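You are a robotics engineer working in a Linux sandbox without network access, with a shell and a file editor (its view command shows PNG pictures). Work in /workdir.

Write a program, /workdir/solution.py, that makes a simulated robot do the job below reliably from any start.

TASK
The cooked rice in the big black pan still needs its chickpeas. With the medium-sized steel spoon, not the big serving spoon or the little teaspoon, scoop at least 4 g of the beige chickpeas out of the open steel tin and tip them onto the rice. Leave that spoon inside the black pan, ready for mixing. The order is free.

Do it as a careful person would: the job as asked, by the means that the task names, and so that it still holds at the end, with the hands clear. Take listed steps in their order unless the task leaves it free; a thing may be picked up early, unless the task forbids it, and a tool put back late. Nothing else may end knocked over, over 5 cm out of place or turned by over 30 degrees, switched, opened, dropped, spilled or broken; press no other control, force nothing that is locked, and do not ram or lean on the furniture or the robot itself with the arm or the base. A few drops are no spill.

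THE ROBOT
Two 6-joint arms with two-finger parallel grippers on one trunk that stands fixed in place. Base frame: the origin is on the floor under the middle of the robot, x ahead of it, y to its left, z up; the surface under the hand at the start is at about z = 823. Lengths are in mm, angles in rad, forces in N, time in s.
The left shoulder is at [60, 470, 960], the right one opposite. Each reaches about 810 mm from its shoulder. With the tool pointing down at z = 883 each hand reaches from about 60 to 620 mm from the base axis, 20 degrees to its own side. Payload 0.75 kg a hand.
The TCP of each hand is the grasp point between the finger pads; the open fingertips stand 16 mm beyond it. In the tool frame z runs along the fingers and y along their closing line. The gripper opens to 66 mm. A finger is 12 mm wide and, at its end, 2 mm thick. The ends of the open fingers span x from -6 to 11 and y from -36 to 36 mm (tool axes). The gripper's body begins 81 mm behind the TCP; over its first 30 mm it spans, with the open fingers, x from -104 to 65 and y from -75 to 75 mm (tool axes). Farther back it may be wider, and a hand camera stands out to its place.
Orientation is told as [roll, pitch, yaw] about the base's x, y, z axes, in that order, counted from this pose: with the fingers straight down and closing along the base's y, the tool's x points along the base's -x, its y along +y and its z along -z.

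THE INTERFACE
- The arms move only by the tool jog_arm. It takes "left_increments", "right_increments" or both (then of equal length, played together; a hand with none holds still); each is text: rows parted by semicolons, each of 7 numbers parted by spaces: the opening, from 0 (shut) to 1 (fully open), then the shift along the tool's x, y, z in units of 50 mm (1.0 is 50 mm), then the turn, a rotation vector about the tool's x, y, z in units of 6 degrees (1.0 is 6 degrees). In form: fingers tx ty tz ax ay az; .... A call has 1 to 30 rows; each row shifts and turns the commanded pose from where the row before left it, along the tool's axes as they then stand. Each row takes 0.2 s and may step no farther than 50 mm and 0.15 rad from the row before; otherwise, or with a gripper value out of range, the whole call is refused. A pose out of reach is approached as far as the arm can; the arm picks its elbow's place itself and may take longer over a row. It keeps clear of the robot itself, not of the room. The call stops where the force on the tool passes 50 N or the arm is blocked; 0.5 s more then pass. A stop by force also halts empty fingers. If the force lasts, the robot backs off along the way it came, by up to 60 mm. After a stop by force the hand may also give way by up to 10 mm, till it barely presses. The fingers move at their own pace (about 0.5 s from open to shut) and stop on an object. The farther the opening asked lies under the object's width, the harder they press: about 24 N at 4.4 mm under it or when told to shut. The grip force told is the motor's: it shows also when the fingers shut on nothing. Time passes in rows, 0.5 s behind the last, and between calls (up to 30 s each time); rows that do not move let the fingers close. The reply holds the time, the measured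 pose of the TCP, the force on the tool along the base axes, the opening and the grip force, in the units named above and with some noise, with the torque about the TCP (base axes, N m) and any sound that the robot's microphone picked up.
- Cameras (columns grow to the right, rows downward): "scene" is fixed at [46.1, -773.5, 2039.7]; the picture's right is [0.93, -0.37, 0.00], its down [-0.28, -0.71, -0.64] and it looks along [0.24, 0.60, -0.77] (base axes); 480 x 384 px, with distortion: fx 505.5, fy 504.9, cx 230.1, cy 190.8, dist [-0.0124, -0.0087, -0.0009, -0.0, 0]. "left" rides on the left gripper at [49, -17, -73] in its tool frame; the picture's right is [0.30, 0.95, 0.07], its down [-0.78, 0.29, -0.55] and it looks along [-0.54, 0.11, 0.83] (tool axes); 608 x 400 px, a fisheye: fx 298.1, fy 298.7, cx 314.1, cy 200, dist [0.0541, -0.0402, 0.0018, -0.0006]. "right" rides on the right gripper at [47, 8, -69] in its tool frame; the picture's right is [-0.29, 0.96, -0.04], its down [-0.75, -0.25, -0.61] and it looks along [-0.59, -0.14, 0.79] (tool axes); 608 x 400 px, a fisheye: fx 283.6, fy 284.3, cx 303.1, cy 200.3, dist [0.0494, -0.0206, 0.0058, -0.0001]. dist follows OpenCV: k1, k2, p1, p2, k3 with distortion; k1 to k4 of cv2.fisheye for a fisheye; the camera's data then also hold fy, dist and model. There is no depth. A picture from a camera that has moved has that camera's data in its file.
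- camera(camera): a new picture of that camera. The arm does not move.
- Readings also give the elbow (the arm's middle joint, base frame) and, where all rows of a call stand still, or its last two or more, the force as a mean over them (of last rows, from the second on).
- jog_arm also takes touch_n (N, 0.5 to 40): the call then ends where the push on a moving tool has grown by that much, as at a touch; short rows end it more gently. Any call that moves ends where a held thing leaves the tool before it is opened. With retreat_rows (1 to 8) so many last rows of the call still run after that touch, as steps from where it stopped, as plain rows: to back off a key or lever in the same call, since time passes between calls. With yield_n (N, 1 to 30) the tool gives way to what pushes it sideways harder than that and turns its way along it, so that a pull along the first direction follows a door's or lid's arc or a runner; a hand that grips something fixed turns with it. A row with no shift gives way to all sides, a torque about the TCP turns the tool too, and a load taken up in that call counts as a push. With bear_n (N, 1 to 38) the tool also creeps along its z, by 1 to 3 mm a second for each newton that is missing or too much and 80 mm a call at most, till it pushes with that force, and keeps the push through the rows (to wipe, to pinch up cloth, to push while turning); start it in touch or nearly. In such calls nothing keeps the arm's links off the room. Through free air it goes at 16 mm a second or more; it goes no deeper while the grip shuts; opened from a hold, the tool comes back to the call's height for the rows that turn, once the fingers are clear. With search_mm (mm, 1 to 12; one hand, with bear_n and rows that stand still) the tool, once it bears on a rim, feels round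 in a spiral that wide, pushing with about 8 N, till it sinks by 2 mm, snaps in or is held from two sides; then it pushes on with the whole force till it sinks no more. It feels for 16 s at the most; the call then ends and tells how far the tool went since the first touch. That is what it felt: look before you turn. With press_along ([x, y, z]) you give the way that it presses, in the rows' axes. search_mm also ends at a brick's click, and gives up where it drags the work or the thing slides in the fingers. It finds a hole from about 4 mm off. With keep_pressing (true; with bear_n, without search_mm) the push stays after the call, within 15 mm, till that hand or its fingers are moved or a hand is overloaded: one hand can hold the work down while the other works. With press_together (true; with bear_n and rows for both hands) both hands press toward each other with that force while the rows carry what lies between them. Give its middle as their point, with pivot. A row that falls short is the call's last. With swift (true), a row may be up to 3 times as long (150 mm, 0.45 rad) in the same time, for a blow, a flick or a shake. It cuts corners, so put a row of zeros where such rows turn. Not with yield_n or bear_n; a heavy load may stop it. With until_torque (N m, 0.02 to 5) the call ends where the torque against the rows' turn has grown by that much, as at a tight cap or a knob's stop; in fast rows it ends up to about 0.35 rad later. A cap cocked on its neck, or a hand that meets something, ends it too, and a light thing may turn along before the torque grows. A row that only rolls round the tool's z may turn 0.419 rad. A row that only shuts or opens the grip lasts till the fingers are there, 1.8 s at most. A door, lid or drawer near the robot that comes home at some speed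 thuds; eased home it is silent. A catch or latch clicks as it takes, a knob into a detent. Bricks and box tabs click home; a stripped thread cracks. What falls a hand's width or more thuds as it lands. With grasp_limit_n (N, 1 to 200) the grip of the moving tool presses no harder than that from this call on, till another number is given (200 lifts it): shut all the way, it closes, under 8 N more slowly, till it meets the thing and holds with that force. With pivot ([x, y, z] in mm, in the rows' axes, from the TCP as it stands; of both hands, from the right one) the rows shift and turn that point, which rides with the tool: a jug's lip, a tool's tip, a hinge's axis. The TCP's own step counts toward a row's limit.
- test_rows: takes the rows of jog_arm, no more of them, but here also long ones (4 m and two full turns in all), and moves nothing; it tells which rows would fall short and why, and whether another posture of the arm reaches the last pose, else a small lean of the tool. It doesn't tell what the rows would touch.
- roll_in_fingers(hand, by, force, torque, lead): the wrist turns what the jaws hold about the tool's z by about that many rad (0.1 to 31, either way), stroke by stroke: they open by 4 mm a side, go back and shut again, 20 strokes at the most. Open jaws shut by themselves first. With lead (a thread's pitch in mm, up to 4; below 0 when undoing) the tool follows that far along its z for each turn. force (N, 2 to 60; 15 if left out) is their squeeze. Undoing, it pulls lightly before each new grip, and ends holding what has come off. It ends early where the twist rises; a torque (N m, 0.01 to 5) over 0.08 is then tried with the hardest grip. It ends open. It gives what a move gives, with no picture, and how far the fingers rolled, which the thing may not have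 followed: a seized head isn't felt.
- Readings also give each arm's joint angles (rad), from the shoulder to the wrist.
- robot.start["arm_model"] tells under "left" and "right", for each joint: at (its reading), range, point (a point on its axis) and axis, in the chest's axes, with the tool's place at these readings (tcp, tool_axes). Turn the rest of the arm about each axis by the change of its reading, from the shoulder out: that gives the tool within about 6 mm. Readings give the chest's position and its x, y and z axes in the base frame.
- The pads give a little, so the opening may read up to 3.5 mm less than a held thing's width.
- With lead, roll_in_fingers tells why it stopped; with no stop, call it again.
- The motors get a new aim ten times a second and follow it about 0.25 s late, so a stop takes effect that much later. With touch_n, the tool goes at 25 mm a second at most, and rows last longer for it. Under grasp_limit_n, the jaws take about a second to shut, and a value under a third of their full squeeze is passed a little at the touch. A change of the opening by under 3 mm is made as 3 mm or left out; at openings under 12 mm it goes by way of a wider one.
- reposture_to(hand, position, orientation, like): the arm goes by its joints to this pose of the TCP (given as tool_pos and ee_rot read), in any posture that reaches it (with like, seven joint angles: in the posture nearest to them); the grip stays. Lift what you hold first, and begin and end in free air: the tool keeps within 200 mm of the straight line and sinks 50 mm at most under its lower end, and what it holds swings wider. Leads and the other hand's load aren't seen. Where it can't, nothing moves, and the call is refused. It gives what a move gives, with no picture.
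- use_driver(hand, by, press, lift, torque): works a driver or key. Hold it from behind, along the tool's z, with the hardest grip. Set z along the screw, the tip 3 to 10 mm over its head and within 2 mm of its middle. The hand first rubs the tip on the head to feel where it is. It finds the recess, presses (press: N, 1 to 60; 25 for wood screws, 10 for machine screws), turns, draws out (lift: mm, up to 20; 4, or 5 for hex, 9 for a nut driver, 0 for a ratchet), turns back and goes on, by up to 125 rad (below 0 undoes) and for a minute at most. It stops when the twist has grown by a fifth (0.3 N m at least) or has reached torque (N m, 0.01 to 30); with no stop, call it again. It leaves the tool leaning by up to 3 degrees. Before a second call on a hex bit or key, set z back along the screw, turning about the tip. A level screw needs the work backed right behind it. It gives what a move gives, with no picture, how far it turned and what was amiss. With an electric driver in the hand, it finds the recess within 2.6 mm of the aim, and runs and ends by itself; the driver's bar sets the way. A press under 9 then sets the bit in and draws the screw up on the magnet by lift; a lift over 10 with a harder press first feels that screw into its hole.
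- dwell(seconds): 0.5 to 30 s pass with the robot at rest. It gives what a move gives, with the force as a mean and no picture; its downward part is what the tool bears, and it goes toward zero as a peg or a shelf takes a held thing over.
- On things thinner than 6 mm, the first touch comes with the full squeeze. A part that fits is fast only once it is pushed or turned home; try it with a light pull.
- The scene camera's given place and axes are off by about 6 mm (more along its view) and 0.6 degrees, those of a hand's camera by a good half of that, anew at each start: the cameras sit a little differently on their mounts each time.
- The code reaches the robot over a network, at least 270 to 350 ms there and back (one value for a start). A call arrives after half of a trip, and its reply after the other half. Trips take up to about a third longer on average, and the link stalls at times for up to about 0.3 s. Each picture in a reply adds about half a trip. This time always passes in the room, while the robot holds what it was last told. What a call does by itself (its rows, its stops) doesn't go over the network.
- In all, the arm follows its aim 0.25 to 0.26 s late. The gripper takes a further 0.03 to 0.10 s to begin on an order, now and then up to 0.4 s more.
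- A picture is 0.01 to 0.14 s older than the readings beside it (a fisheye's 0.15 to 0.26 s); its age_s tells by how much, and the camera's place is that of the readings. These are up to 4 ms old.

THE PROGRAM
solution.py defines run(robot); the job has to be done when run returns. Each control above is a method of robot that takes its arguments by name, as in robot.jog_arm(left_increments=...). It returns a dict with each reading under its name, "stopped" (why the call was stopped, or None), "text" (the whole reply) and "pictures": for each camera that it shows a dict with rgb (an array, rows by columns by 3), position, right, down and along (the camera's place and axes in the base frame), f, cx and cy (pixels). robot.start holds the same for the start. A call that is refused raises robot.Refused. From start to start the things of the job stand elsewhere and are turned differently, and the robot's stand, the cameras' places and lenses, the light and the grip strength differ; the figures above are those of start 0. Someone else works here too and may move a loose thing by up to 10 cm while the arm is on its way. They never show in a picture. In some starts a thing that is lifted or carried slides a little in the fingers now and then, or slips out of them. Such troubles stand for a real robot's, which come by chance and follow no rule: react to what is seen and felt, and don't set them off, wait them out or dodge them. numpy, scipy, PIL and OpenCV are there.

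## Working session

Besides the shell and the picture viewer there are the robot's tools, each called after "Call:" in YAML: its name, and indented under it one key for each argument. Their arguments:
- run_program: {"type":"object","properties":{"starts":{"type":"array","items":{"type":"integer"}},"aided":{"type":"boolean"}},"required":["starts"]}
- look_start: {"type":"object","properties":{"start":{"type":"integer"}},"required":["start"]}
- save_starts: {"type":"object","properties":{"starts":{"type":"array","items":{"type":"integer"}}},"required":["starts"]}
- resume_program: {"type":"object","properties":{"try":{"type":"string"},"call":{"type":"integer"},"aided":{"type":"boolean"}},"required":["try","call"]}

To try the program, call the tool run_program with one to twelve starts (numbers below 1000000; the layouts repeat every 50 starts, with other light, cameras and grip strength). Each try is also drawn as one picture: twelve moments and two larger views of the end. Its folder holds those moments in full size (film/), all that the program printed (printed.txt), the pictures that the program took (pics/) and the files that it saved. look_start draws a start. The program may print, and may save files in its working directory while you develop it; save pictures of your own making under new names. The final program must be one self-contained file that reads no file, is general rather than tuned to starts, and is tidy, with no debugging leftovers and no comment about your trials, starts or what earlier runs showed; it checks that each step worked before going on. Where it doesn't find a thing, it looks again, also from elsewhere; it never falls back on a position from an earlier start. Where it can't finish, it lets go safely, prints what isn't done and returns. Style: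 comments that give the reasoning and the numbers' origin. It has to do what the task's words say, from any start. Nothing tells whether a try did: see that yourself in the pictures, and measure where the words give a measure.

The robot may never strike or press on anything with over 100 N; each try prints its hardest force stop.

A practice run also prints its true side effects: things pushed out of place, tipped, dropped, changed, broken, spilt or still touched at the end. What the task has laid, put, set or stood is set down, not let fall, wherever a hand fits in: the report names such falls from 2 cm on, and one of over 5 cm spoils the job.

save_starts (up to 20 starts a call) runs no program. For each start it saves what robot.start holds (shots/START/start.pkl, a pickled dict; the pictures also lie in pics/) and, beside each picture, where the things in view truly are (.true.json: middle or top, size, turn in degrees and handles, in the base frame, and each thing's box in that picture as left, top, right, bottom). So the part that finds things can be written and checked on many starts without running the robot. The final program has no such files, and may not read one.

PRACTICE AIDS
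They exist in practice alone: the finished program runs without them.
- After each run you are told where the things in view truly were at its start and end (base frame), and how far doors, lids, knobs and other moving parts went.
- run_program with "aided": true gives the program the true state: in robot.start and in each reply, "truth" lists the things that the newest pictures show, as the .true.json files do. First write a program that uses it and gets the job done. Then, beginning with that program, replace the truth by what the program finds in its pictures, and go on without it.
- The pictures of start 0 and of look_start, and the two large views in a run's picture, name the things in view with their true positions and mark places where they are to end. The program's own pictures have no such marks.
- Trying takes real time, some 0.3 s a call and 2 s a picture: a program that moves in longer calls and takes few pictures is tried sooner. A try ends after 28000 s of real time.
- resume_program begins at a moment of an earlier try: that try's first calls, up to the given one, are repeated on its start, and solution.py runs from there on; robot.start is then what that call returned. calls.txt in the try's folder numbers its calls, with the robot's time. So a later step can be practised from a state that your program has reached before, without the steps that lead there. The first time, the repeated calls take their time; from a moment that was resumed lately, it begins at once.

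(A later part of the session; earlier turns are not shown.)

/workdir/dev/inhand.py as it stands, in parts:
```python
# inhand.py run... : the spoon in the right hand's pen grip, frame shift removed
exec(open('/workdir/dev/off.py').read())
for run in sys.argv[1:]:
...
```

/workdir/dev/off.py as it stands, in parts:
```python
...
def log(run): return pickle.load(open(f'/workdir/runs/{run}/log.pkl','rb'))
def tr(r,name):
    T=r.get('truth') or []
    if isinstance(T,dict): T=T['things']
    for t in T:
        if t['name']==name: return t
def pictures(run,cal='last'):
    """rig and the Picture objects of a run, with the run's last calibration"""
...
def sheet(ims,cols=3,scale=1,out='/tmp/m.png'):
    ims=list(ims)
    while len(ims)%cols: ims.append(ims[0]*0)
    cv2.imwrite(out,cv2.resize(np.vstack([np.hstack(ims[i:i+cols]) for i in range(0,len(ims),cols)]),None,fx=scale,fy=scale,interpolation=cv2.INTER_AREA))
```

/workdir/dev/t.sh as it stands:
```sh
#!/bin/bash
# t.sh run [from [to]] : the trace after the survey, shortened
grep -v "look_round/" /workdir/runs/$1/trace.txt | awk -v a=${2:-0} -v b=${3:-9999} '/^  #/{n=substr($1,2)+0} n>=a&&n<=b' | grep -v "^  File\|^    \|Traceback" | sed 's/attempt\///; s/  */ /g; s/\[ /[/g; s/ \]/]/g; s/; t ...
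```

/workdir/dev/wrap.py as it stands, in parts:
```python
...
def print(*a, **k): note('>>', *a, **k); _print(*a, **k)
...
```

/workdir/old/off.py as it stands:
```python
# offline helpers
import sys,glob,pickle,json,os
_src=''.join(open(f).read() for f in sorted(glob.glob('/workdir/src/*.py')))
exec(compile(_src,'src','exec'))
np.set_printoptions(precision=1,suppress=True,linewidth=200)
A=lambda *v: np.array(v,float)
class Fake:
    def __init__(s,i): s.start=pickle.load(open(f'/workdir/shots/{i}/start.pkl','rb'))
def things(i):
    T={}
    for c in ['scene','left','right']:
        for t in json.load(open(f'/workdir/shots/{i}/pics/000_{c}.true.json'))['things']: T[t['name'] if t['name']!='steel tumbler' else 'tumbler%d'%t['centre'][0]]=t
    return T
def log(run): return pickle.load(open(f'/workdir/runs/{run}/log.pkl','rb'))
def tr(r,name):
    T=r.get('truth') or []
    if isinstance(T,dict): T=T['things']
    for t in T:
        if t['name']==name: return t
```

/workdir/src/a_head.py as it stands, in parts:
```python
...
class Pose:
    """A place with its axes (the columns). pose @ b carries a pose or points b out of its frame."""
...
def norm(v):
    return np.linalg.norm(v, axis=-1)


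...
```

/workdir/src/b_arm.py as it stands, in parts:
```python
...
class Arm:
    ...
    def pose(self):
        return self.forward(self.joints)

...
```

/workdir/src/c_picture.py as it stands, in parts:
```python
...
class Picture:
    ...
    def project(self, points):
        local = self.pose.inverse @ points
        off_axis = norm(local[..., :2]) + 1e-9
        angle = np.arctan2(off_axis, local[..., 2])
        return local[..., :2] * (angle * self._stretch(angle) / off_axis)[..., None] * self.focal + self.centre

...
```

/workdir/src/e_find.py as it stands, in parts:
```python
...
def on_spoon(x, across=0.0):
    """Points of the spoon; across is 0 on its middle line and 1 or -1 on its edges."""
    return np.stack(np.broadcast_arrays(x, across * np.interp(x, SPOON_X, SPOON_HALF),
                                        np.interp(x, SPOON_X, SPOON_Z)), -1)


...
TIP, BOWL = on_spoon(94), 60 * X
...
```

Call:
run_program:
  starts: [2,3]
  aided: true

```text
start 2: the program ran to its end; ended at 268 s after 108 calls; force stops 0; side effects: none; picture: runs/030_start2/film.png
truly, at the start (base frame, mm): spoon middle [401.0, -351.0, 836.0], turned -166.0 degrees; chickpea tin middle [458.0, -198.0, 878.0], turned -109.0 degrees; black cooking pan middle [440.0, 55.0, 884.0], turned -71.0 degrees; steel tumbler middle [595.0, -224.0, 874.0], turned -59.0 degrees; steel tumbler middle [624.0, -334.0, 874.0], turned -45.0 degrees; teaspoon middle [586.0, -462.0, 832.0], turned -93.0 degrees
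truly, at the end (base frame, mm): spoon middle [427.0, 77.0, 875.0], turned 69.0 degrees; chickpea tin middle [458.0, -198.0, 878.0], turned -109.0 degrees; black cooking pan middle [440.0, 55.0, 884.0], turned -71.0 degrees; steel rice spoon middle [480.0, -570.0, 839.0], turned -94.0 degrees; top left drawer unit drawer middle [531.0, 179.0, 699.0], slid to 0.0 (shut 0.0, open 475.0)
truly, parts that move: top left drawer unit drawer slides from 0 (shut) to 475 (open) mm: 0 at the start, 0 to 0 on the way, 0 at the end; rice cooker heat dial turns from 210 (shut) to 0 (open) degrees: 210 at the start, 210 to 210 on the way, 210 at the end; large burner knob turns from 0 (shut) to 180 (open) degrees: 0 at the start, 0 to 0 on the way, 0 at the end; left pot cupboard door turns from 0 (shut) to 108 (open) degrees: 0 at the start, 0 to 0 on the way, 0 at the end
About 6.9 g of chickpeas are on the rice.
The spoon lies in the pan.

start 3: the program ran to its end; ended at 459 s after 172 calls; force stops 0; side effects: none; picture: runs/030_start3/film.png
truly, at the start (base frame, mm): spoon middle [361.0, -390.0, 836.0], turned 9.0 degrees; chickpea tin middle [452.0, -188.0, 877.0], turned 98.0 degrees; black cooking pan middle [460.0, 44.0, 883.0], turned -165.0 degrees; sponge middle [384.0, 589.0, 843.0]; chickpea tin lid middle [590.0, 347.0, 835.0], turned -114.0 degrees; steel tumbler middle [540.0, -276.0, 873.0], turned -42.0 degrees; steel tumbler middle [571.0, -182.0, 873.0], turned -123.0 degrees; dish brush middle [382.0, 784.0, 846.0], turned -88.0 degrees; dish cloth middle [609.0, 648.0, 828.0], its own corners [[498.0, 772.0, 828.0], [484.0, 545.0, 829.0], [712.0, 529.0, 828.0], [726.0, 756.0, 828.0]], 100% lying open
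truly, at the end (base frame, mm): spoon middle [433.0, 76.0, 873.0], turned 74.0 degrees; chickpea tin middle [452.0, -190.0, 877.0], turned 99.0 degrees; black cooking pan middle [460.0, 44.0, 883.0], turned -165.0 degrees; chickpea tin lid middle [590.0, 347.0, 835.0], turned -114.0 degrees; steel tumbler middle [571.0, -182.0, 873.0], turned -123.0 degrees; top left drawer unit drawer middle [526.0, 207.0, 698.0], slid to 0.0 (shut 0.0, open 475.0); steel rice spoon middle [532.0, -543.0, 838.0], turned -92.0 degrees; rice cooker heat dial middle [792.0, 87.0, 879.0], turned to 210.0 degrees (shut 210.0, open 0.0)
truly, parts that move: rice cooker heat dial turns from 210 (shut) to 0 (open) degrees: 210 at the start, 210 to 210 on the way, 210 at the end; top left drawer unit drawer slides from 0 (shut) to 475 (open) mm: 0 at the start, 0 to 0 on the way, 0 at the end; large burner knob turns from 0 (shut) to 180 (open) degrees: 0 at the start, 0 to 0 on the way, 0 at the end
Trouble: the spoon is no longer where it was.
About 5.1 g of chickpeas are on the rice.
About 10.9 g of chickpeas are on the rice.
The spoon lies in the pan.
```

```bash
cd /workdir && dev/t.sh 030_start2 | cut -c1-190
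```

```text
counter 827 tin [457. -202. 927.] rice [440. 50. 868.] 41.0 [array([590., -230., 919.]), array([618., -338., 919.])]
spot (array([397.8, -354.2, 827.4]), array([-166.2, 0.4, -0.])) 0.87 1.0 [0.51, 0.51]
hold right [0. 0. 180.]
frame shift [-1. -4. -1.]
 #51 t127 R fetch_spoon/pick_up/swing p[377.4 -359.8 977.3] err[-0.9 -0.7 -0.7] op66.0/66.0 F[2 1 6]
 #52 t129 R fetch_spoon/pick_up/move p[378.4 -358.8 898.] err[-0.4 0.1 -0.] op66.0/40.0 F[2 0 7] | c[-21.3 -1.6 63.2] h[-48.2 -1.2 63.4] y-166 t0
 #53 cam right fetch_spoon/pick_up/look
close [0.6 0.8 -0.] [0. -0. -0.3] 0.9 0.82
 #54 t132 R fetch_spoon/pick_up/move p[377.9 -357.8 846.4] err[-0.9 1.8 -1.6] op66.0/28.1 F[3 2 6] | c[-22.1 -2.5 11.6] h[-49. -1.9 11.7] y-166 t0
 #55 t134 R fetch_spoon/pick_up/move p[376.3 -360.6 848.3] err[-2.5 -1. 0.3] op66.0/28.1 F[14 5 -4] | c[-24.3 -0. 13.4] h[-51.2 0.8 13.5] y-166 t0
 #56 t135 R fetch_spoon/pick_up/move p[381.2 -361. 847.3] err[2.4 -1.4 -0.7] op66.0/28.1 F[-11 -3 3] | c[-19.5 1.6 12.5] h[-46.4 2.5 12.8] y-166 t0
 #57 t136 R fetch_spoon/pick_up/move p[378.8 -357.4 848.6] err[-0. 2.2 0.5] op66.0/28.1 F[11 3 -5] | c[-21.1 -2.7 13.8] h[-48. -2. 14.] y-166 t0
 #58 t137 R fetch_spoon/pick_up/move p[379.5 -361.1 849.5] err[0.7 -1.6 1.4] op66.0/28.1 F[13 6 -3] | c[-21.1 1.2 14.8] h[-48.1 1.9 15.2] y-166 t0
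 #59 cam right fetch_spoon/pick_up/look
close [2.5 0.2 0.] [0. 0. 0.8] 0.85 0.81
 #60 t140 R fetch_spoon/pick_up/move p[378.4 -360.4 849.] err[1.9 0.2 1.] op66.0/28.1 F[9 4 -5] | c[-22.1 -0.1 14.3] h[-49. 0.3 14.7] y-166 t0
 #61 t141 R fetch_spoon/pick_up/move p[375.9 -361.3 847.7] err[-0.6 -0.6 -0.3] op66.0/28.1 F[12 6 -6] | c[-24.8 0.2 12.9] h[-51.8 0.6 13.1] y-166 t0
 #62 cam right fetch_spoon/pick_up/look
close [0.7 -0.8 0.] [-0. -0. 0.5] 0.66 0.84
 #63 t143 R pick_up/shut_on_spoon/grip p[375.6 -360.6 847.7] op66.0/4.6 F[12 5 0] | c[-22.7 -1. 12.9] h[-49.6 -0.5 13.1] y-165 t1
 #64 t146 R fetch_spoon/pick_up/move p[375.4 -362.4 977.2] err[0.7 -1.9 -0.8] op66.0/4.6 F[0 0 -9] | c[-22.8 -1.4 11.4] h[-49.8 -1.2 10.6] y-165 t4
meeting [-60. 30. 0.] [-0. 10. 25.] 157
 #65 t151 R take_like_a_pen/offer/swing p[408.8 -238.6 1012.] err[0.2 0.9 -0.6] op66.0/4.6 F[-14 -7 -6] | c[-20.6 -0.7 11.2] h[-46.6 -1.2 10.3] y-84 t16
 #66 t155 R take_like_a_pen/offer/swing p[403. -118.4 1047.7] err[1.1 0.4 0.5] op66.0/4.6 F[-16 -11 -8] | c[-21.5 0.5 11.4] h[-48.2 0.9 9.8] y1 t30
 #67 t162 L take_like_a_pen/take_over/swing p[387.1 -27.5 1052.6] err[1.2 -0.7 2.] op43.9/4.6 F[-8 7 3] | c[14.5 -5. 86.2] h[-10.6 0.8 93.1] y1 t30
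 #68 t164 L take_like_a_pen/take_over/move p[365.8 -103.9 1045.5] err[-0.3 0.2 1.1] op43.9/4.6 F[-13 16 0] | c[16.3 -3.6 6.7] h[-8.8 2.3 13.5] y1 t30
 #69 t166 L take_over/shut_on_spoon/grip p[366.4 -104.5 1046.] op1.6/4.4 F[-6 8 2] | c[15.9 -5. 7.3] h[-9.5 -1.3 13.3] y-1 t14
 #70 t167 R take_over/let_go/grip p[401.8 -117.4 1046.9] op1.6/44.4 F[-2 -2 1] | c[-20.2 2.2 10.7] h[-46.5 2.3 11.4] y-1 t12
 #71 t170 R take_over/let_go/move p[414.5 -151.3 1118.] err[-0.4 0. -0.2] op1.6/44.4 F[-19 -10 -12] | c[-20. 2.4 90.5] h[-46.3 2.5 91.1] y-1 t12
 #72 cam right take_like_a_pen/review_hold/look
review [0. -1. 0.] [-0. 0. 2.3] 0.81 0.79
 #73 t177 R take_like_a_pen/take_over/swing p[240.9 -108.2 1057.1] err[-0.6 1.3 0.2] op1.6/44.4 F[0 4 5]
 #74 t179 R take_like_a_pen/take_over/move p[321.6 -110.7 1049.6] err[0.7 0.6 1.9] op1.6/44.4 F[-4 -14 1] | c[3.6 2.5 59.2] h[3.9 1.5 32.9] y0 t12
 #75 t180 R take_like_a_pen/take_over/move p[321.9 -111.8 1047.2] err[1. -0.5 -0.6] op1.6/44.4 F[-1 -8 2] | c[1.6 0.4 58.6] h[2.2 -0.7 32.4] y0 t12
 #76 t182 R take_over/shut_on_spoon/grip p[322. -112.2 1046.8] op1.6/1.8 F[-2 -13 0] | c[1. 1.2 58.6] h[2.7 -1. 32.2] y0 t14
 #77 t183 L take_over/let_go/grip p[366.2 -104.4 1045.3] op44.2/1.6 F[-7 9 1] | c[15.5 -9.2 8.9] h[-9. -2.5 14.4] y1 t17
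 #78 t186 L take_over/let_go/move p[387. -26.3 1050.4] err[1.2 0.8 -1.] op44.2/1.6 F[15 -14 -4] | c[14.7 -8.3 89.8] h[-9.8 -1.5 95.4] y0 t17
 #79 t190 L watch/swing p[310.3 26.5 1066.1] err[0.2 -0.1 0.7] op66.0/1.6 F[7 -4 -5]
 #80 t195 L watch/swing p[345.6 154.2 1131.8] err[-0.5 0.4 1.8] op66.0/1.6 F[1 0 -7]
way [457. -202. 827.] -25 (-3, 45, 72)
 #81 t198 R scoop/swing p[350.5 -216. 1091.] err[-0.4 -0.1 0.2] op66.0/1.6 F[-1 2 -6] | c[0.9 3.8 58.7] h[1.6 0.3 32.9] y12 t55
 #82 t200 R scoop/move p[371.4 -212.8 1081.9] err[-0.5 -0.3 -0.7] op66.0/1.6 F[-8 -9 -9] | c[0.8 3.7 58.9] h[1.1 -0.5 32.7] y13 t65
 #83 cam right scoop/look
tin seen [0. 0. 0.]
way [457. -202. 827.] -25 (-3, 45, 72)
 #84 t204 R scoop/move p[398.4 -208. 1017.3] err[0.8 0.4 -0.3] op66.0/1.6 F[2 1 6] | c[-0.1 2.5 61.9] h[1.1 -1.1 36.4] y18 t77
 #85 cam right scoop/look
tin again [array([-1.5, 1.5, 0.])]
 #86 t210 R scoop/move p[370.1 -212.5 964.2] err[0.7 0.6 1.7] op66.0/1.6 F[8 11 -3] | c[2.2 4.2 62.1] h[2.2 0.8 36.6] y11 t44
 #87 t215 R scoop/move p[323. -218. 939.] err[0.3 2.3 1.3] op66.0/1.6 F[-1 -8 8] | c[4.1 4. 65.1] h[4. 0.2 39.1] y9 t4
 #88 t218 R scoop/move p[304.8 -222.6 1002.8] err[0.5 0.6 0.9] op66.0/1.6 F[4 9 -11] | c[7.5 4.3 67.1] h[6.5 0.8 41.1] y6 t3
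way [431.1 37.9 868.] -25 (0, 35, 38)
 #89 t222 R pour/move p[293.9 -32.2 1033.8] err[-0.7 1.7 0.9] op66.0/1.6 F[-3 -13 3] | c[12.1 3.6 65.8] h[8.7 -0.2 39.4] y23 t3
 #90 cam left pour/look
pan seen [0. 2. 0.]
way [431.2 39.9 868.] -25 (0, 35, 38)
 #91 t227 R pour/move p[340.8 -8. 1019.] err[1.2 -0.6 -1.5] op66.0/1.6 F[-8 -16 -5] | c[10.8 4.4 66.] h[8.6 0.6 39.8] y18 t57
 #92 t230 R pour/move p[217.3 -74.6 1051.1] err[0.1 0.4 0.9] op66.0/1.6 F[2 15 0] | c[12.2 4. 65.9] h[10.1 0.7 40.1] y22 t39
 #93 cam left look
>> About 6.9 g of chickpeas are on the rice.
meeting [0. 0. 0.] [70. 35. -0.] 80
 #94 t236 R pass_to_left/offer/swing p[419.9 7.4 1027.4] err[-0.5 0.3 1.3] op66.0/1.6 F[-11 -8 -1] | c[15.2 3.7 69.] h[10.2 0.7 42.7] y58 t39
 #95 t239 L pass_to_left/take_over/swing p[460.1 108.9 1066.9] err[0.4 0. 1.9] op43.9/1.6 F[-19 11 -7] | c[1.5 11.6 94.2] h[-23.8 7.2 92.4] y58 t39
 #96 cam left take_over/review_hold/look
review [6.3 -13.8 0.] [0. 0. -7.9] 0.5 0.9
 #97 t242 L pass_to_left/take_over/move p[439.5 46.5 1014.8] err[0.6 0.7 1.5] op43.9/1.6 F[2 -1 6] | c[25.4 10.6 13.8] h[0.1 6.1 11.9] y58 t39
 #98 t244 L take_over/shut_on_spoon/grip p[441.9 48.3 1012.7] op8.7/1.6 F[-13 10 0] | c[24.5 0.3 13.] h[-1.3 -2.5 11.5] y61 t39
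 #99 t245 R take_over/let_go/grip p[420.2 6.6 1024.7] op8.1/43.9 F[-11 -11 -3] | c[3.7 2.3 68.3] h[2.6 -0.6 42.4] y68 t39
 #100 t247 R take_over/let_go/move p[397.7 -57.3 1067.4] err[0.7 0.3 0.9] op8.1/43.9 F[12 12 -1]
 #101 t253 R park/swing p[230.3 -469.8 1119.7] err[0.3 0.2 -0.3] op8.1/43.9 F[9 3 7]
rest (0, 0) 0 20
 #102 t256 L set_down/swing p[420.8 49.8 953.9] err[0.9 0.8 0.6] op8.1/43.9 F[-19 22 0] | c[23.9 -2.3 12.9] h[-2.7 -2.1 10.9] y70 t5
 #103 t258 L set_down/move p[419.1 49. 893.8] err[-0.8 0. -1.5] op8.1/43.9 F[4 -4 5] | c[23.9 -1.5 12.9] h[-2.6 -1.3 10.8] y70 t5
 #104 t260 L set_down/move p[419.4 48.6 883.9] err[-0.5 -0.4 1.6] op8.3/43.9 F[3 -4 8] | c[24.2 -2. 11.9] h[-2.3 -1.7 10.9] y70 t4
 #105 t262 L set_down/let_go/grip p[419.4 48.7 883.3] op28.1/43.9 F[3 -3 7] | c[25.1 -2.3 9.3] h[-0.5 -2.3 8.3] y69 t5
 #106 t264 L set_down/let_go/move p[418.9 48.2 965.7] err[-0.3 -0.6 2.5] op28.3/43.9 F[-20 22 -8] | c[26.2 -2.1 91.6] h[0.6 -2.2 90.7] y69 t5
 #107 t267 L watch/swing p[375.5 125. 1060.] err[1.2 0.8 -2.1] op66.0/43.9 F[14 -15 7]
 #108 cam left look
spot (array([425.4, 47.9, 853.4]), array([79.5, -14.1, -1.8])) 0.69 1.0 [0.46, 0.5]
>> The spoon lies in the pan.
CPU 30.811778428
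```

View /workdir/runs/030_start2/film.png

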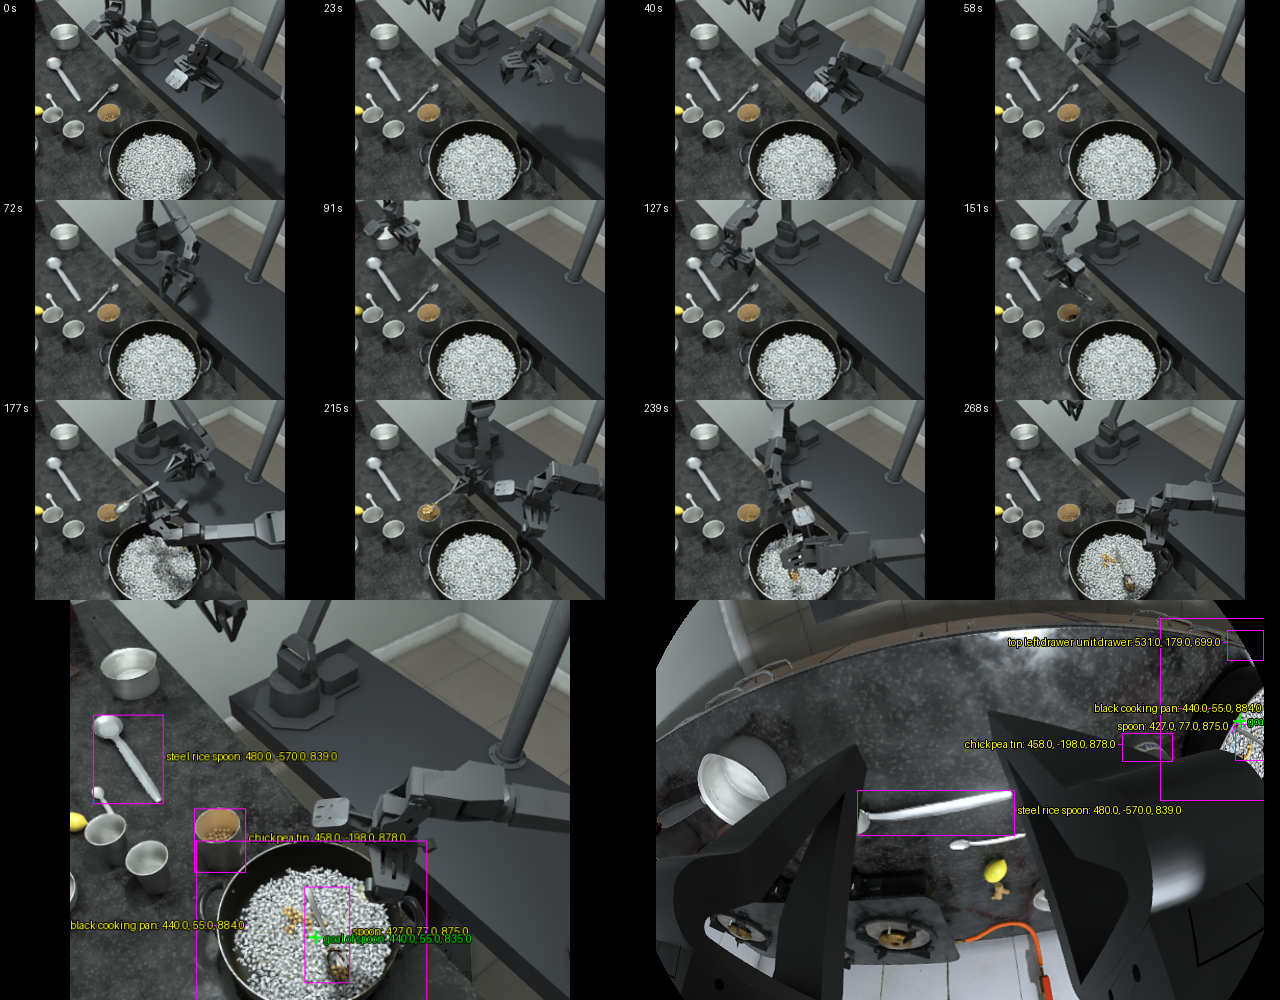

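Call:
run_program:
  starts: [4,5,6,8,9,11,12,13,14,15]
  aided: true

```text
start 4: the program ran to its end; ended at 327 s after 129 calls; force stops 0; side effects: none; picture: runs/031_start4/film.png
truly, at the start (base frame, mm): spoon middle [328.0, -164.0, 821.0], turned 165.0 degrees; chickpea tin middle [348.0, 62.0, 862.0], turned 93.0 degrees; black cooking pan middle [421.0, 354.0, 869.0], turned -1.0 degrees; tea pan middle [333.0, -653.0, 862.0], turned -93.0 degrees; steel rice spoon middle [491.0, -369.0, 824.0], turned -80.0 degrees; large burner knob middle [616.0, -494.0, 858.0], turned to 0.0 degrees (shut 0.0, open 180.0)
truly, at the end (base frame, mm): spoon middle [422.0, 359.0, 859.0], turned 39.0 degrees; chickpea tin middle [348.0, 62.0, 862.0], turned 93.0 degrees; black cooking pan middle [421.0, 354.0, 869.0], turned -1.0 degrees; tea pan middle [333.0, -653.0, 862.0], turned -93.0 degrees; steel rice spoon middle [491.0, -369.0, 824.0], turned -80.0 degrees
truly, parts that move: large burner knob turns from 0 (shut) to 180 (open) degrees: 0 at the start, 0 to 0 on the way, 0 at the end; left pot cupboard door turns from 0 (shut) to 108 (open) degrees: 0 at the start, 0 to 0 on the way, 0 at the end; top left drawer unit drawer slides from 0 (shut) to 475 (open) mm: 0 at the start, 0 to 0 on the way, 0 at the end; rice cooker heat dial turns from 210 (shut) to 0 (open) degrees: 210 at the start, 210 to 210 on the way, 210 at the end
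Trouble: the spoon is no longer where it was.
About 8.7 g of chickpeas are on the rice.
The spoon lies in the pan.

start 5: the program ran to its end; ended at 355 s after 133 calls; force stops 0; side effects: none; picture: runs/031_start5/film.png
truly, at the start (base frame, mm): spoon middle [515.0, -178.0, 819.0], turned -148.0 degrees; chickpea tin middle [506.0, -10.0, 861.0], turned 44.0 degrees; black cooking pan middle [585.0, 238.0, 867.0], turned -169.0 degrees
truly, at the end (base frame, mm): spoon middle [571.0, 253.0, 860.0], turned 41.0 degrees; chickpea tin middle [522.0, -13.0, 861.0], turned 40.0 degrees; black cooking pan middle [585.0, 238.0, 867.0], turned -169.0 degrees; top left drawer unit drawer middle [681.0, 354.0, 682.0], slid to 0.0 (shut 0.0, open 475.0); steel tumbler middle [686.0, -55.0, 857.0], turned -98.0 degrees; chickpea tin lid middle [791.0, 501.0, 818.0], turned -83.0 degrees; tea pan middle [492.0, -713.0, 860.0], turned -93.0 degrees
truly, parts that move: left pot cupboard door turns from 0 (shut) to 108 (open) degrees: 0 at the start, 0 to 0 on the way, 0 at the end; rice cooker heat dial turns from 210 (shut) to 0 (open) degrees: 210 at the start, 210 to 210 on the way, 210 at the end; top left drawer unit drawer slides from 0 (shut) to 475 (open) mm: 0 at the start, 0 to 0 on the way, 0 at the end
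About 5.4 g of chickpeas are on the rice.
About 12.8 g of chickpeas are on the rice.
The spoon lies in the pan.

start 6: the program ran to its end; ended at 272 s after 102 calls; force stops 0; side effects: none; picture: runs/031_start6/film.png
truly, at the start (base frame, mm): spoon middle [398.0, -222.0, 833.0], turned 117.0 degrees; chickpea tin middle [290.0, -129.0, 874.0], turned 63.0 degrees; black cooking pan middle [448.0, 252.0, 881.0], turned -178.0 degrees; steel tumbler middle [514.0, -203.0, 870.0], turned -135.0 degrees; steel tumbler middle [556.0, -65.0, 870.0], turned -143.0 degrees
truly, at the end (base frame, mm): spoon middle [449.0, 253.0, 874.0], turned 56.0 degrees; chickpea tin middle [293.0, -128.0, 874.0], turned 64.0 degrees; black cooking pan middle [448.0, 252.0, 881.0], turned -178.0 degrees; tea pan middle [307.0, -742.0, 874.0], turned -87.0 degrees; chickpea tin lid middle [505.0, 535.0, 832.0], turned -138.0 degrees; steel rice spoon middle [483.0, -483.0, 836.0], turned -100.0 degrees; rice cooker heat dial middle [736.0, 200.0, 876.0], turned to 210.0 degrees (shut 210.0, open 0.0); sponge middle [300.0, 677.0, 841.0]; blender speed dial middle [745.0, 480.0, 909.0], turned to 0.0 degrees (shut 0.0, open 120.0)
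truly, parts that move: rice cooker heat dial turns from 210 (shut) to 0 (open) degrees: 210 at the start, 210 to 210 on the way, 210 at the end; blender speed dial turns from 0 (shut) to 120 (open) degrees: 0 at the start, 0 to 0 on the way, 0 at the end; large burner knob turns from 0 (shut) to 180 (open) degrees: 0 at the start, 0 to 0 on the way, 0 at the end
About 7.0 g of chickpeas are on the rice.
The spoon lies in the pan.

start 8: the program ran to its end; ended at 379 s after 141 calls; force stops 0; side effects: spilled 3 ml or g; something was spilt; picture: runs/031_start8/film.png
truly, at the start (base frame, mm): spoon middle [323.0, -325.0, 831.0], turned 113.0 degrees; chickpea tin middle [321.0, -157.0, 872.0], turned 132.0 degrees; black cooking pan middle [443.0, 102.0, 878.0], turned 180.0 degrees; steel tumbler middle [472.0, -212.0, 868.0], turned -146.0 degrees; steel tumbler middle [542.0, -286.0, 868.0], turned -137.0 degrees
truly, at the end (base frame, mm): spoon middle [441.0, 103.0, 869.0], turned 68.0 degrees; chickpea tin middle [334.0, -159.0, 872.0], turned 131.0 degrees; black cooking pan middle [443.0, 102.0, 878.0], turned 180.0 degrees; chickpea tin lid middle [615.0, 349.0, 830.0], turned -46.0 degrees; steel rice spoon middle [460.0, -519.0, 834.0], turned -79.0 degrees; steel tumbler middle [472.0, -212.0, 868.0], turned -146.0 degrees; teaspoon middle [553.0, -450.0, 827.0], turned -94.0 degrees; steel tumbler middle [542.0, -286.0, 868.0], turned -137.0 degrees; rice cooker heat dial middle [766.0, 66.0, 874.0], turned to 210.0 degrees (shut 210.0, open 0.0)
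truly, parts that move: rice cooker heat dial turns from 210 (shut) to 0 (open) degrees: 210 at the start, 210 to 210 on the way, 210 at the end; top left drawer unit drawer slides from 0 (shut) to 475 (open) mm: 0 at the start, 0 to 0 on the way, 0 at the end; left pot cupboard door turns from 0 (shut) to 108 (open) degrees: 0 at the start, 0 to 0 on the way, 0 at the end; blender speed dial turns from 0 (shut) to 120 (open) degrees: 0 at the start, 0 to 0 on the way, 0 at the end
About 5.2 g of chickpeas are on the rice.
About 10.4 g of chickpeas are on the rice.
The spoon lies in the pan.

start 9: the program ran to its end; ended at 315 s after 129 calls; force stops 0; side effects: none; picture: runs/031_start9/film.png
truly, at the start (base frame, mm): spoon middle [383.0, -312.0, 823.0], turned -141.0 degrees; chickpea tin middle [414.0, -166.0, 864.0], turned -5.0 degrees; black cooking pan middle [489.0, 148.0, 871.0], turned 96.0 degrees; steel tumbler middle [561.0, -273.0, 860.0], turned -58.0 degrees; steel tumbler middle [638.0, -184.0, 860.0], turned -128.0 degrees
truly, at the end (base frame, mm): spoon middle [483.0, 136.0, 864.0], turned 54.0 degrees; chickpea tin middle [414.0, -166.0, 864.0], turned -5.0 degrees; black cooking pan middle [489.0, 148.0, 871.0], turned 96.0 degrees; top left drawer unit drawer middle [516.0, 213.0, 685.0], slid to 0.0 (shut 0.0, open 475.0); chickpea tin lid middle [661.0, 438.0, 822.0], turned -33.0 degrees; rice cooker heat dial middle [788.0, 109.0, 866.0], turned to 210.0 degrees (shut 210.0, open 0.0)
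truly, parts that move: rice cooker heat dial turns from 210 (shut) to 0 (open) degrees: 210 at the start, 210 to 210 on the way, 210 at the end; top left drawer unit drawer slides from 0 (shut) to 475 (open) mm: 0 at the start, 0 to 0 on the way, 0 at the end; large burner knob turns from 0 (shut) to 180 (open) degrees: 0 at the start, 0 to 0 on the way, 0 at the end; left pot cupboard door turns from 0 (shut) to 108 (open) degrees: 0 at the start, 0 to 0 on the way, 0 at the end
Trouble: the spoon is no longer where it was.
About 5.7 g of chickpeas are on the rice.
The spoon lies in the pan.

start 11: the program ran to its end; ended at 331 s after 133 calls; force stops 0; side effects: none; picture: runs/031_start11/film.png
truly, at the start (base frame, mm): spoon middle [431.0, -250.0, 821.0], turned -31.0 degrees; chickpea tin middle [505.0, -128.0, 863.0], turned -96.0 degrees; black cooking pan middle [423.0, 134.0, 869.0], turned 111.0 degrees; steel tumbler middle [623.0, -88.0, 859.0], turned -136.0 degrees
truly, at the end (base frame, mm): spoon middle [420.0, 133.0, 862.0], turned 38.0 degrees; chickpea tin middle [505.0, -128.0, 863.0], turned -96.0 degrees; black cooking pan middle [423.0, 134.0, 869.0], turned 111.0 degrees; chickpea tin lid middle [577.0, 434.0, 820.0], turned -123.0 degrees; top left drawer unit drawer middle [527.0, 247.0, 684.0], slid to 0.0 (shut 0.0, open 475.0); steel tumbler middle [623.0, -88.0, 859.0], turned -136.0 degrees
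truly, parts that move: rice cooker heat dial turns from 210 (shut) to 0 (open) degrees: 210 at the start, 210 to 210 on the way, 210 at the end; top left drawer unit drawer slides from 0 (shut) to 475 (open) mm: 0 at the start, 0 to 0 on the way, 0 at the end; left pot cupboard door turns from 0 (shut) to 108 (open) degrees: 0 at the start, 0 to 0 on the way, 0 at the end; blender speed dial turns from 0 (shut) to 120 (open) degrees: 0 at the start, 0 to 0 on the way, 0 at the end
About 5.1 g of chickpeas are on the rice.
About 7.1 g of chickpeas are on the rice.
The spoon lies in the pan.

start 12: the program ran to its end; ended at 329 s after 131 calls; force stops 0; side effects: none; picture: runs/031_start12/film.png
truly, at the start (base frame, mm): spoon middle [469.0, -304.0, 832.0], turned 99.0 degrees; chickpea tin middle [352.0, -124.0, 873.0], turned -166.0 degrees; black cooking pan middle [435.0, 176.0, 879.0], turned 108.0 degrees; steel tumbler middle [545.0, -95.0, 869.0], turned -133.0 degrees; steel tumbler middle [613.0, -179.0, 869.0], turned -143.0 degrees
truly, at the end (base frame, mm): spoon middle [442.0, 178.0, 872.0], turned 57.0 degrees; chickpea tin middle [352.0, -124.0, 873.0], turned -167.0 degrees; black cooking pan middle [435.0, 176.0, 879.0], turned 108.0 degrees; chickpea tin lid middle [581.0, 419.0, 831.0], turned -42.0 degrees; top left drawer unit drawer middle [472.0, 256.0, 694.0], slid to 0.0 (shut 0.0, open 475.0); steel rice spoon middle [517.0, -495.0, 835.0], turned -98.0 degrees; steel tumbler middle [545.0, -95.0, 869.0], turned -133.0 degrees; rice cooker heat dial middle [748.0, 162.0, 875.0], turned to 210.0 degrees (shut 210.0, open 0.0); tea pan middle [397.0, -799.0, 872.0], turned -127.0 degrees
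truly, parts that move: rice cooker heat dial turns from 210 (shut) to 0 (open) degrees: 210 at the start, 210 to 210 on the way, 210 at the end; top left drawer unit drawer slides from 0 (shut) to 475 (open) mm: 0 at the start, 0 to 0 on the way, 0 at the end; blender speed dial turns from 0 (shut) to 120 (open) degrees: 0 at the start, 0 to 0 on the way, 0 at the end
About 4.2 g of chickpeas are on the rice.
About 9.5 g of chickpeas are on the rice.
The spoon lies in the pan.

start 13: the program ran to its end; ended at 333 s after 131 calls; force stops 0; side effects: none; picture: runs/031_start13/film.png
truly, at the start (base frame, mm): spoon middle [389.0, -185.0, 823.0], turned -90.0 degrees; chickpea tin middle [262.0, -85.0, 864.0], turned -140.0 degrees; black cooking pan middle [471.0, 210.0, 871.0], turned -22.0 degrees; steel tumbler middle [478.0, -141.0, 860.0], turned -71.0 degrees; steel tumbler middle [586.0, -188.0, 860.0], turned -135.0 degrees
truly, at the end (base frame, mm): spoon middle [471.0, 206.0, 864.0], turned 71.0 degrees; chickpea tin middle [262.0, -85.0, 864.0], turned -140.0 degrees; black cooking pan middle [471.0, 210.0, 871.0], turned -22.0 degrees; chickpea tin lid middle [558.0, 521.0, 822.0], turned -102.0 degrees; tea pan middle [363.0, -754.0, 863.0], turned -94.0 degrees; steel rice spoon middle [505.0, -457.0, 826.0], turned -91.0 degrees; rice cooker heat dial middle [748.0, 181.0, 866.0], turned to 210.0 degrees (shut 210.0, open 0.0); blender speed dial middle [766.0, 461.0, 899.0], turned to 0.0 degrees (shut 0.0, open 120.0)
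truly, parts that move: rice cooker heat dial turns from 210 (shut) to 0 (open) degrees: 210 at the start, 210 to 210 on the way, 210 at the end; large burner knob turns from 0 (shut) to 180 (open) degrees: 0 at the start, 0 to 0 on the way, 0 at the end; blender speed dial turns from 0 (shut) to 120 (open) degrees: 0 at the start, 0 to 0 on the way, 0 at the end
About 5.3 g of chickpeas are on the rice.
About 9.0 g of chickpeas are on the rice.
The spoon lies in the pan.

start 14: the program ran to its end; ended at 268 s after 106 calls; force stops 0; side effects: none; picture: runs/031_start14/film.png
truly, at the start (base frame, mm): spoon middle [294.0, -277.0, 825.0], turned 87.0 degrees; chickpea tin middle [351.0, -129.0, 866.0], turned -171.0 degrees; black cooking pan middle [513.0, 142.0, 873.0], turned -19.0 degrees; steel tumbler middle [556.0, -170.0, 862.0], turned -94.0 degrees; steel tumbler middle [561.0, -283.0, 862.0], turned -78.0 degrees
truly, at the end (base frame, mm): spoon middle [512.0, 140.0, 863.0], turned 57.0 degrees; chickpea tin middle [351.0, -129.0, 866.0], turned -172.0 degrees; black cooking pan middle [513.0, 142.0, 873.0], turned -19.0 degrees; chickpea tin lid middle [677.0, 374.0, 824.0], turned -120.0 degrees; rice cooker heat dial middle [791.0, 99.0, 868.0], turned to 210.0 degrees (shut 210.0, open 0.0); steel rice spoon middle [506.0, -555.0, 828.0], turned -79.0 degrees; steel tumbler middle [556.0, -170.0, 862.0], turned -94.0 degrees; tea pan middle [325.0, -841.0, 865.0], turned -93.0 degrees
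truly, parts that move: rice cooker heat dial turns from 210 (shut) to 0 (open) degrees: 210 at the start, 210 to 210 on the way, 210 at the end; top left drawer unit drawer slides from 0 (shut) to 475 (open) mm: 0 at the start, 0 to 0 on the way, 0 at the end; left pot cupboard door turns from 0 (shut) to 108 (open) degrees: 0 at the start, 0 to 0 on the way, 0 at the end; blender speed dial turns from 0 (shut) to 120 (open) degrees: 0 at the start, 0 to 0 on the way, 0 at the end
About 7.2 g of chickpeas are on the rice.
The spoon lies in the pan.

start 15: the program ran to its end; ended at 266 s after 102 calls; force stops 0; side effects: none; picture: runs/031_start15/film.png
truly, at the start (base frame, mm): spoon middle [299.0, -345.0, 838.0], turned 70.0 degrees; chickpea tin middle [381.0, -171.0, 879.0], turned -166.0 degrees; black cooking pan middle [350.0, 133.0, 886.0], turned -100.0 degrees; steel tumbler middle [558.0, -176.0, 875.0], turned -71.0 degrees; steel tumbler middle [498.0, -334.0, 875.0], turned -53.0 degrees
truly, at the end (base frame, mm): spoon middle [351.0, 138.0, 878.0], turned 38.0 degrees; chickpea tin middle [383.0, -170.0, 879.0], turned -166.0 degrees; black cooking pan middle [350.0, 133.0, 886.0], turned -100.0 degrees; steel tumbler middle [498.0, -334.0, 875.0], turned -53.0 degrees; steel rice spoon middle [464.0, -586.0, 841.0], turned -46.0 degrees; chickpea tin lid middle [613.0, 369.0, 837.0], turned -123.0 degrees; sponge middle [320.0, 582.0, 846.0]; teaspoon middle [562.0, -452.0, 834.0], turned -95.0 degrees; tea pan middle [299.0, -867.0, 879.0], turned -92.0 degrees
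truly, parts that move: top left drawer unit drawer slides from 0 (shut) to 475 (open) mm: 0 at the start, 0 to 0 on the way, 0 at the end; rice cooker heat dial turns from 210 (shut) to 0 (open) degrees: 210 at the start, 210 to 210 on the way, 210 at the end; blender speed dial turns from 0 (shut) to 120 (open) degrees: 0 at the start, 0 to 0 on the way, 0 at the end
About 9.2 g of chickpeas are on the rice.
The spoon lies in the pan.
```

```bash
cd /workdir && python - <<'E'
exec(open('dev/off.py').read())
L=log('030_start2')
for e in L[::-1]:
    t=tr(e['r'],'black cooking pan')
    if t: print(t); print(tr(e['r'],'spoon')); print(tr(e['r'],'chickpea tin')); T=e['r']['truth']; print([x['name'] for x in (T['things'] if isinstance(T,dict) else T)]); break
E
```

```text
{'name': 'black cooking pan', 'centre': [440.0, 55.0, 884.0], 'size': [369.0, 312.0, 113.0], 'yaw': -71.0, 'tilt': 0, 'foot_top_z': [828.0, 941.0], 'handles': [[567.0, -77.0, 927.0], [313.0, 187.0, 927.0]]}
{'name': 'spoon', 'centre': [427.0, 77.0, 875.0], 'size': [189.0, 39.0, 18.0], 'yaw': 69.0, 'tilt': 5, 'foot_top_z': [859.0, 890.0], 'handles': [[418.0, 53.0, 876.0]]}
{'name': 'chickpea tin', 'centre': [458.0, -198.0, 878.0], 'size': [84.0, 84.0, 100.0], 'yaw': -109.0, 'tilt': 0, 'foot_top_z': [828.0, 928.0]}
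['spoon', 'chickpea tin', 'black cooking pan', 'steel rice spoon']
```

```bash
cd /workdir && dev/t.sh 031_start8 66 | grep -v "take_over/\|offer\|meeting\|set_down\|^way" | cut -c1-170; ls runs/031_start8/film
```

```text
 #66 cam right take_like_a_pen/review_hold/look
review [1. -0.5 0.] [0. 0. 1.2] 0.79 0.9
 #72 t183 L watch/swing p[310. 41.9 1063.] err[0. -1.3 1.2] op66.0/1.5 F[3 -2 -7]
 #73 t188 L watch/swing p[341.5 196.3 1122.7] err[-0.2 0.7 0.7] op66.0/1.4 F[3 -3 -6]
 #74 t191 R scoop/swing p[222.2 -204.2 1081.1] err[0. -1.7 -1.7] op66.0/1.4 F[0 11 5] | c[4.6 3.5 64.6] h[4.3 0. 38.9] y22 t55
 #75 t193 R scoop/move p[239.9 -193.1 1074.4] err[-1.7 0.3 -0.2] op66.0/1.5 F[-4 -10 -8] | c[5.3 3.4 64.6] h[4.8 -0.6 39.6] y22 t65
 #76 cam right scoop/look
tin seen [-1.5 1.5 0.]
 #77 t197 R scoop/move p[263.2 -181.9 1008.4] err[-0.6 -0.7 -1.2] op66.0/1.4 F[0 0 6] | c[4.8 2.6 65.3] h[4.2 -1.4 38.8] y21 t76
 #78 cam right scoop/look
tin again [array([0., 0., 0.])]
 #79 t203 R scoop/move p[237.2 -194.6 954.1] err[-0.3 -0.8 -0.3] op66.0/1.5 F[4 0 6] | c[5.6 3.4 65.7] h[5.2 0.1 39.9] y24 t42
 #80 t208 R scoop/move p[193.6 -212.4 930.2] err[-1.5 1.3 0.5] op66.0/1.5 F[2 -5 9] | c[6. 4.1 65.5] h[5.8 0.3 39.3] y24 t3
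 #81 t211 R scoop/move p[178. -222.3 992.7] err[-0.2 -0.7 -1.2] op66.0/1.6 F[-2 9 -14] | c[5.9 5.2 65.2] h[5.7 1.5 39.] y24 t2
 #82 t216 R pour/move p[298.5 8.8 1024.8] err[-1.5 0.3 -0.1] op66.0/1.6 F[-4 -13 3] | c[4.4 3.3 64.3] h[3.6 -0.4 38.2] y30 t2
 #83 cam left pour/look
pan seen [-2. 0. 0.]
 #84 t220 R pour/move p[340.5 33.1 1012.1] err[-1.5 -1.6 -0.3] op66.0/1.4 F[-7 -17 -5] | c[3.8 2.8 63.8] h[3.1 -1.1 37.6] y28 t57
 #85 t224 R pour/move p[221.8 -38.7 1039.4] err[-0.7 -1. -2.8] op66.0/1.5 F[3 16 -2] | c[4.5 4.6 64.8] h[3.7 0.7 38.4] y29 t40
 #86 cam left look
>> About 5.2 g of chickpeas are on the rice.
review [-1.6 1. -0.] [0. -0. 2.] 0.56 0.75
 #106 t273 L watch/swing p[340.7 197.2 1120.6] err[0.7 1.2 -1.4] op65.9/1.4 F[12 -11 8]
 #107 t279 R scoop/swing p[236.4 57.7 1081.7] err[-0.8 0.1 -3.2] op65.9/1.4 F[7 13 -3] | c[6.9 2.3 67.] h[5.2 -1.5 41.6] y86 t99
 #108 t285 R scoop/swing p[166.6 -59.6 1067.5] err[-0.6 -0.7 -1.9] op65.9/1.4 F[6 14 0] | c[7.5 0.9 67.9] h[6.8 -2.4 42.] y96 t130
 #109 t291 R scoop/swing p[220.6 -202.3 1081.7] err[-0.3 -0.8 -1.1] op65.9/1.4 F[4 13 4] | c[9.9 2. 68.4] h[8.1 -1.2 42.4] y17 t54
 #110 t293 R scoop/move p[239.6 -193.1 1075.2] err[-0.7 -0.7 0.6] op65.9/1.4 F[-4 -10 -8] | c[10.4 2.3 68.9] h[8.1 -1.2 42.3] y14 t64
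 #111 cam right scoop/look
tin seen [3. 0. 0.]
 #112 t297 R scoop/move p[266.1 -181.3 1010.1] err[-0.6 -0.4 0.5] op65.9/1.4 F[0 -2 6] | c[10.7 1.9 68.5] h[8.7 -1.6 41.8] y5 t76
 #113 cam right scoop/look
tin again [array([-1.5, 0. , 0.])]
 #114 t302 R scoop/move p[241.6 -193.5 955.3] err[0.7 -0.5 0.9] op65.9/1.4 F[2 0 7] | c[10.7 3.5 69.1] h[8.2 -0.5 42.7] y19 t42
 #115 t308 R scoop/move p[196.9 -211.2 931.] err[-0.9 1.7 1.3] op65.9/1.5 F[2 -6 8] | c[10.9 3.7 69.4] h[9.5 0.7 42.7] y20 t3
 #116 t311 R scoop/move p[180.7 -220.5 993.6] err[-0.2 0.2 -0.3] op65.9/1.6 F[-2 9 -14] | c[11.2 4.9 68.6] h[8.9 1.2 42.4] y20 t3
 #117 t316 R pour/move p[298.2 8.6 1026.2] err[-0.1 0.4 1.4] op65.9/1.5 F[-4 -12 3] | c[9.4 3.3 67.5] h[7.4 -0.5 41.] y26 t3
 #118 cam left pour/look
pan seen [0. 0. 0.]
 #119 t320 R pour/move p[341.9 34.9 1013.2] err[-0.1 0.2 0.8] op65.9/1.4 F[-7 -17 -4] | c[10.6 3.3 67.8] h[7.7 -0.8 41.7] y20 t56
 #120 t324 R pour/move p[222.9 -38.1 1039.4] err[0.4 -0.3 -2.8] op65.9/1.5 F[3 16 -3] | c[11.7 3.1 67.8] h[8.8 -0.2 42.1] y24 t39
 #121 cam left look
>> About 10.4 g of chickpeas are on the rice.
review [5. -8.2 0.] [-0. 0. -2.3] 0.57 0.75
 #133 t361 R park/swing p[353.3 -140.4 1125.2] err[0. 0.2 -0.5] op7.4/44.3 F[11 8 0]
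 #134 t365 R park/swing p[229.2 -471.2 1120.2] err[-0.8 -1.2 0.2] op7.4/44.3 F[8 3 4]
rest (0, 0) 0 0
 #140 t378 L watch/swing p[368.9 165.6 1052.] err[-1.4 -0.7 -2.2] op65.6/44.3 F[11 -13 6]
 #141 cam left look
spot (array([438.6, 97.4, 858.6]), array([70.5, -1.3, -0.1])) 0.77 1.0 [0.32, 0.44]
>> The spoon lies in the pan.
CPU 32.210278243
00_0s.png
01_23s.png
02_45s.png
03_63s.png
04_84s.png
05_126s.png
06_164s.png
07_193s.png
08_237s.png
09_279s.png
10_337s.png
11_379s.png
```

View /workdir/runs/031_start8/film.png

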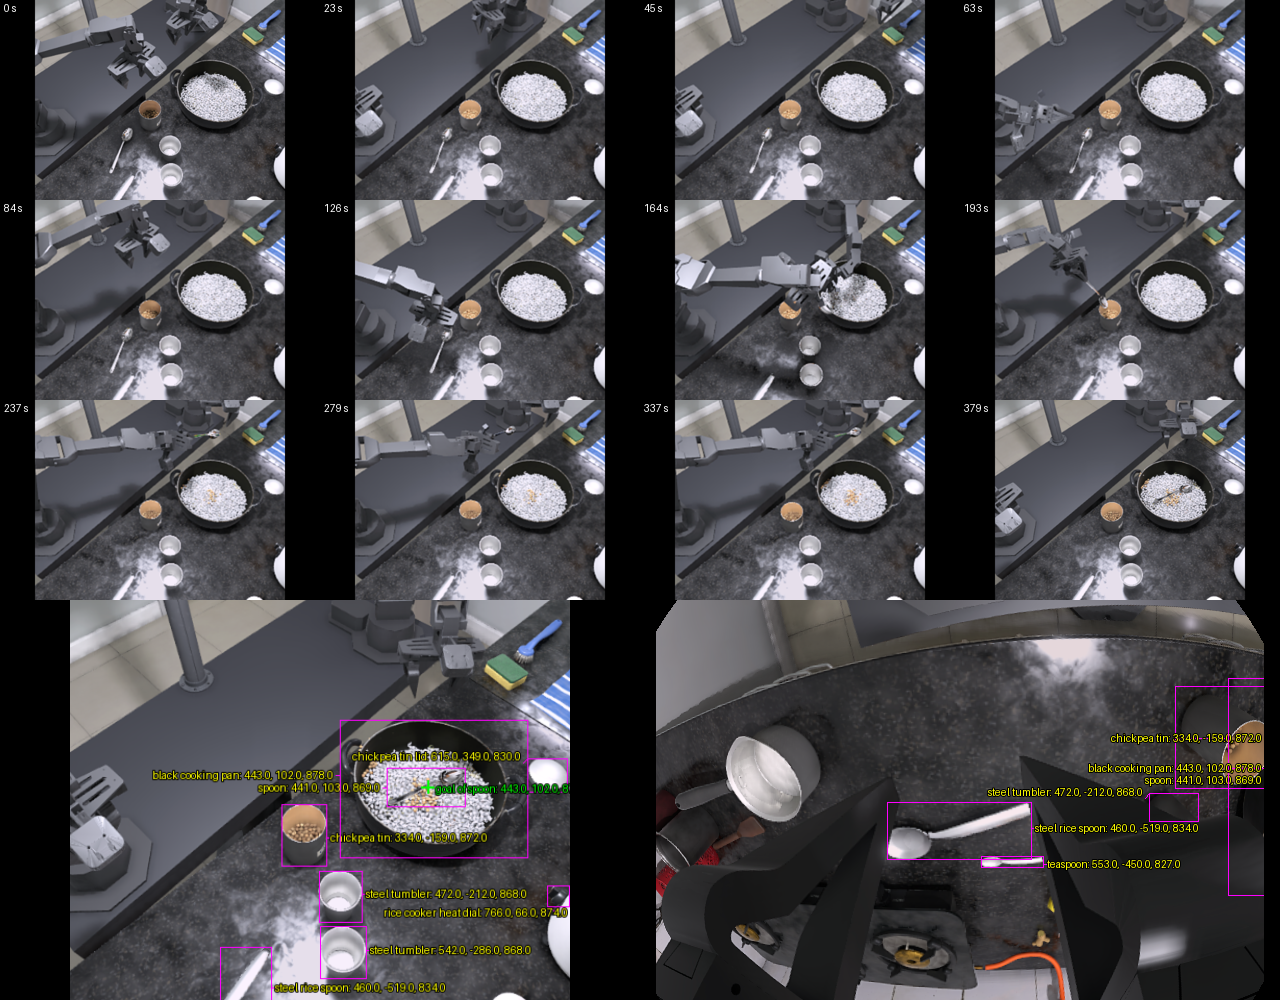

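```bash
cd /workdir && cat > dev/bowl.py <<'E'
# bowl.py tagpart runs... : crops of the spoon's bowl in the pictures with that tag
exec(open('/workdir/dev/off.py').read())
ims=[]
for run in sys.argv[2:]:
    rig,Ps=pictures(run); L=log(run)
    for P in Ps:
        if sys.argv[1] not in P.tag+':'+P.arm.side: continue
        e=[e for e in L if e['n']<P.n and 'state' in e][-1]; h=e['state']['right']['hold']
        if not h: continue
        rig.reading=P.e['reading']; S=rig.right.pose@Pose(h[1],np.array(h[2])).inverse
        c=P.project(S@on_spoon(62)); r=P.focal[0]*42/norm(S@BOWL-P.pose.at)
        M=np.array([[100/r,0,100-c[0]*100/r],[0,100/r,100-c[1]*100/r]])
        im=cv2.warpAffine(P.rgb[...,::-1].astype(np.uint8),M,(200,200),flags=cv2.INTER_CUBIC); cv2.putText(im,f"{run[9:]} #{P.n}",(2,14),0,0.5,(0,255,255),1); ims.append(im)
sheet(ims,6)
E
python dev/bowl.py review_hold/look:left $(ls runs | grep "^03[01]")
```

```text
(no output)
```

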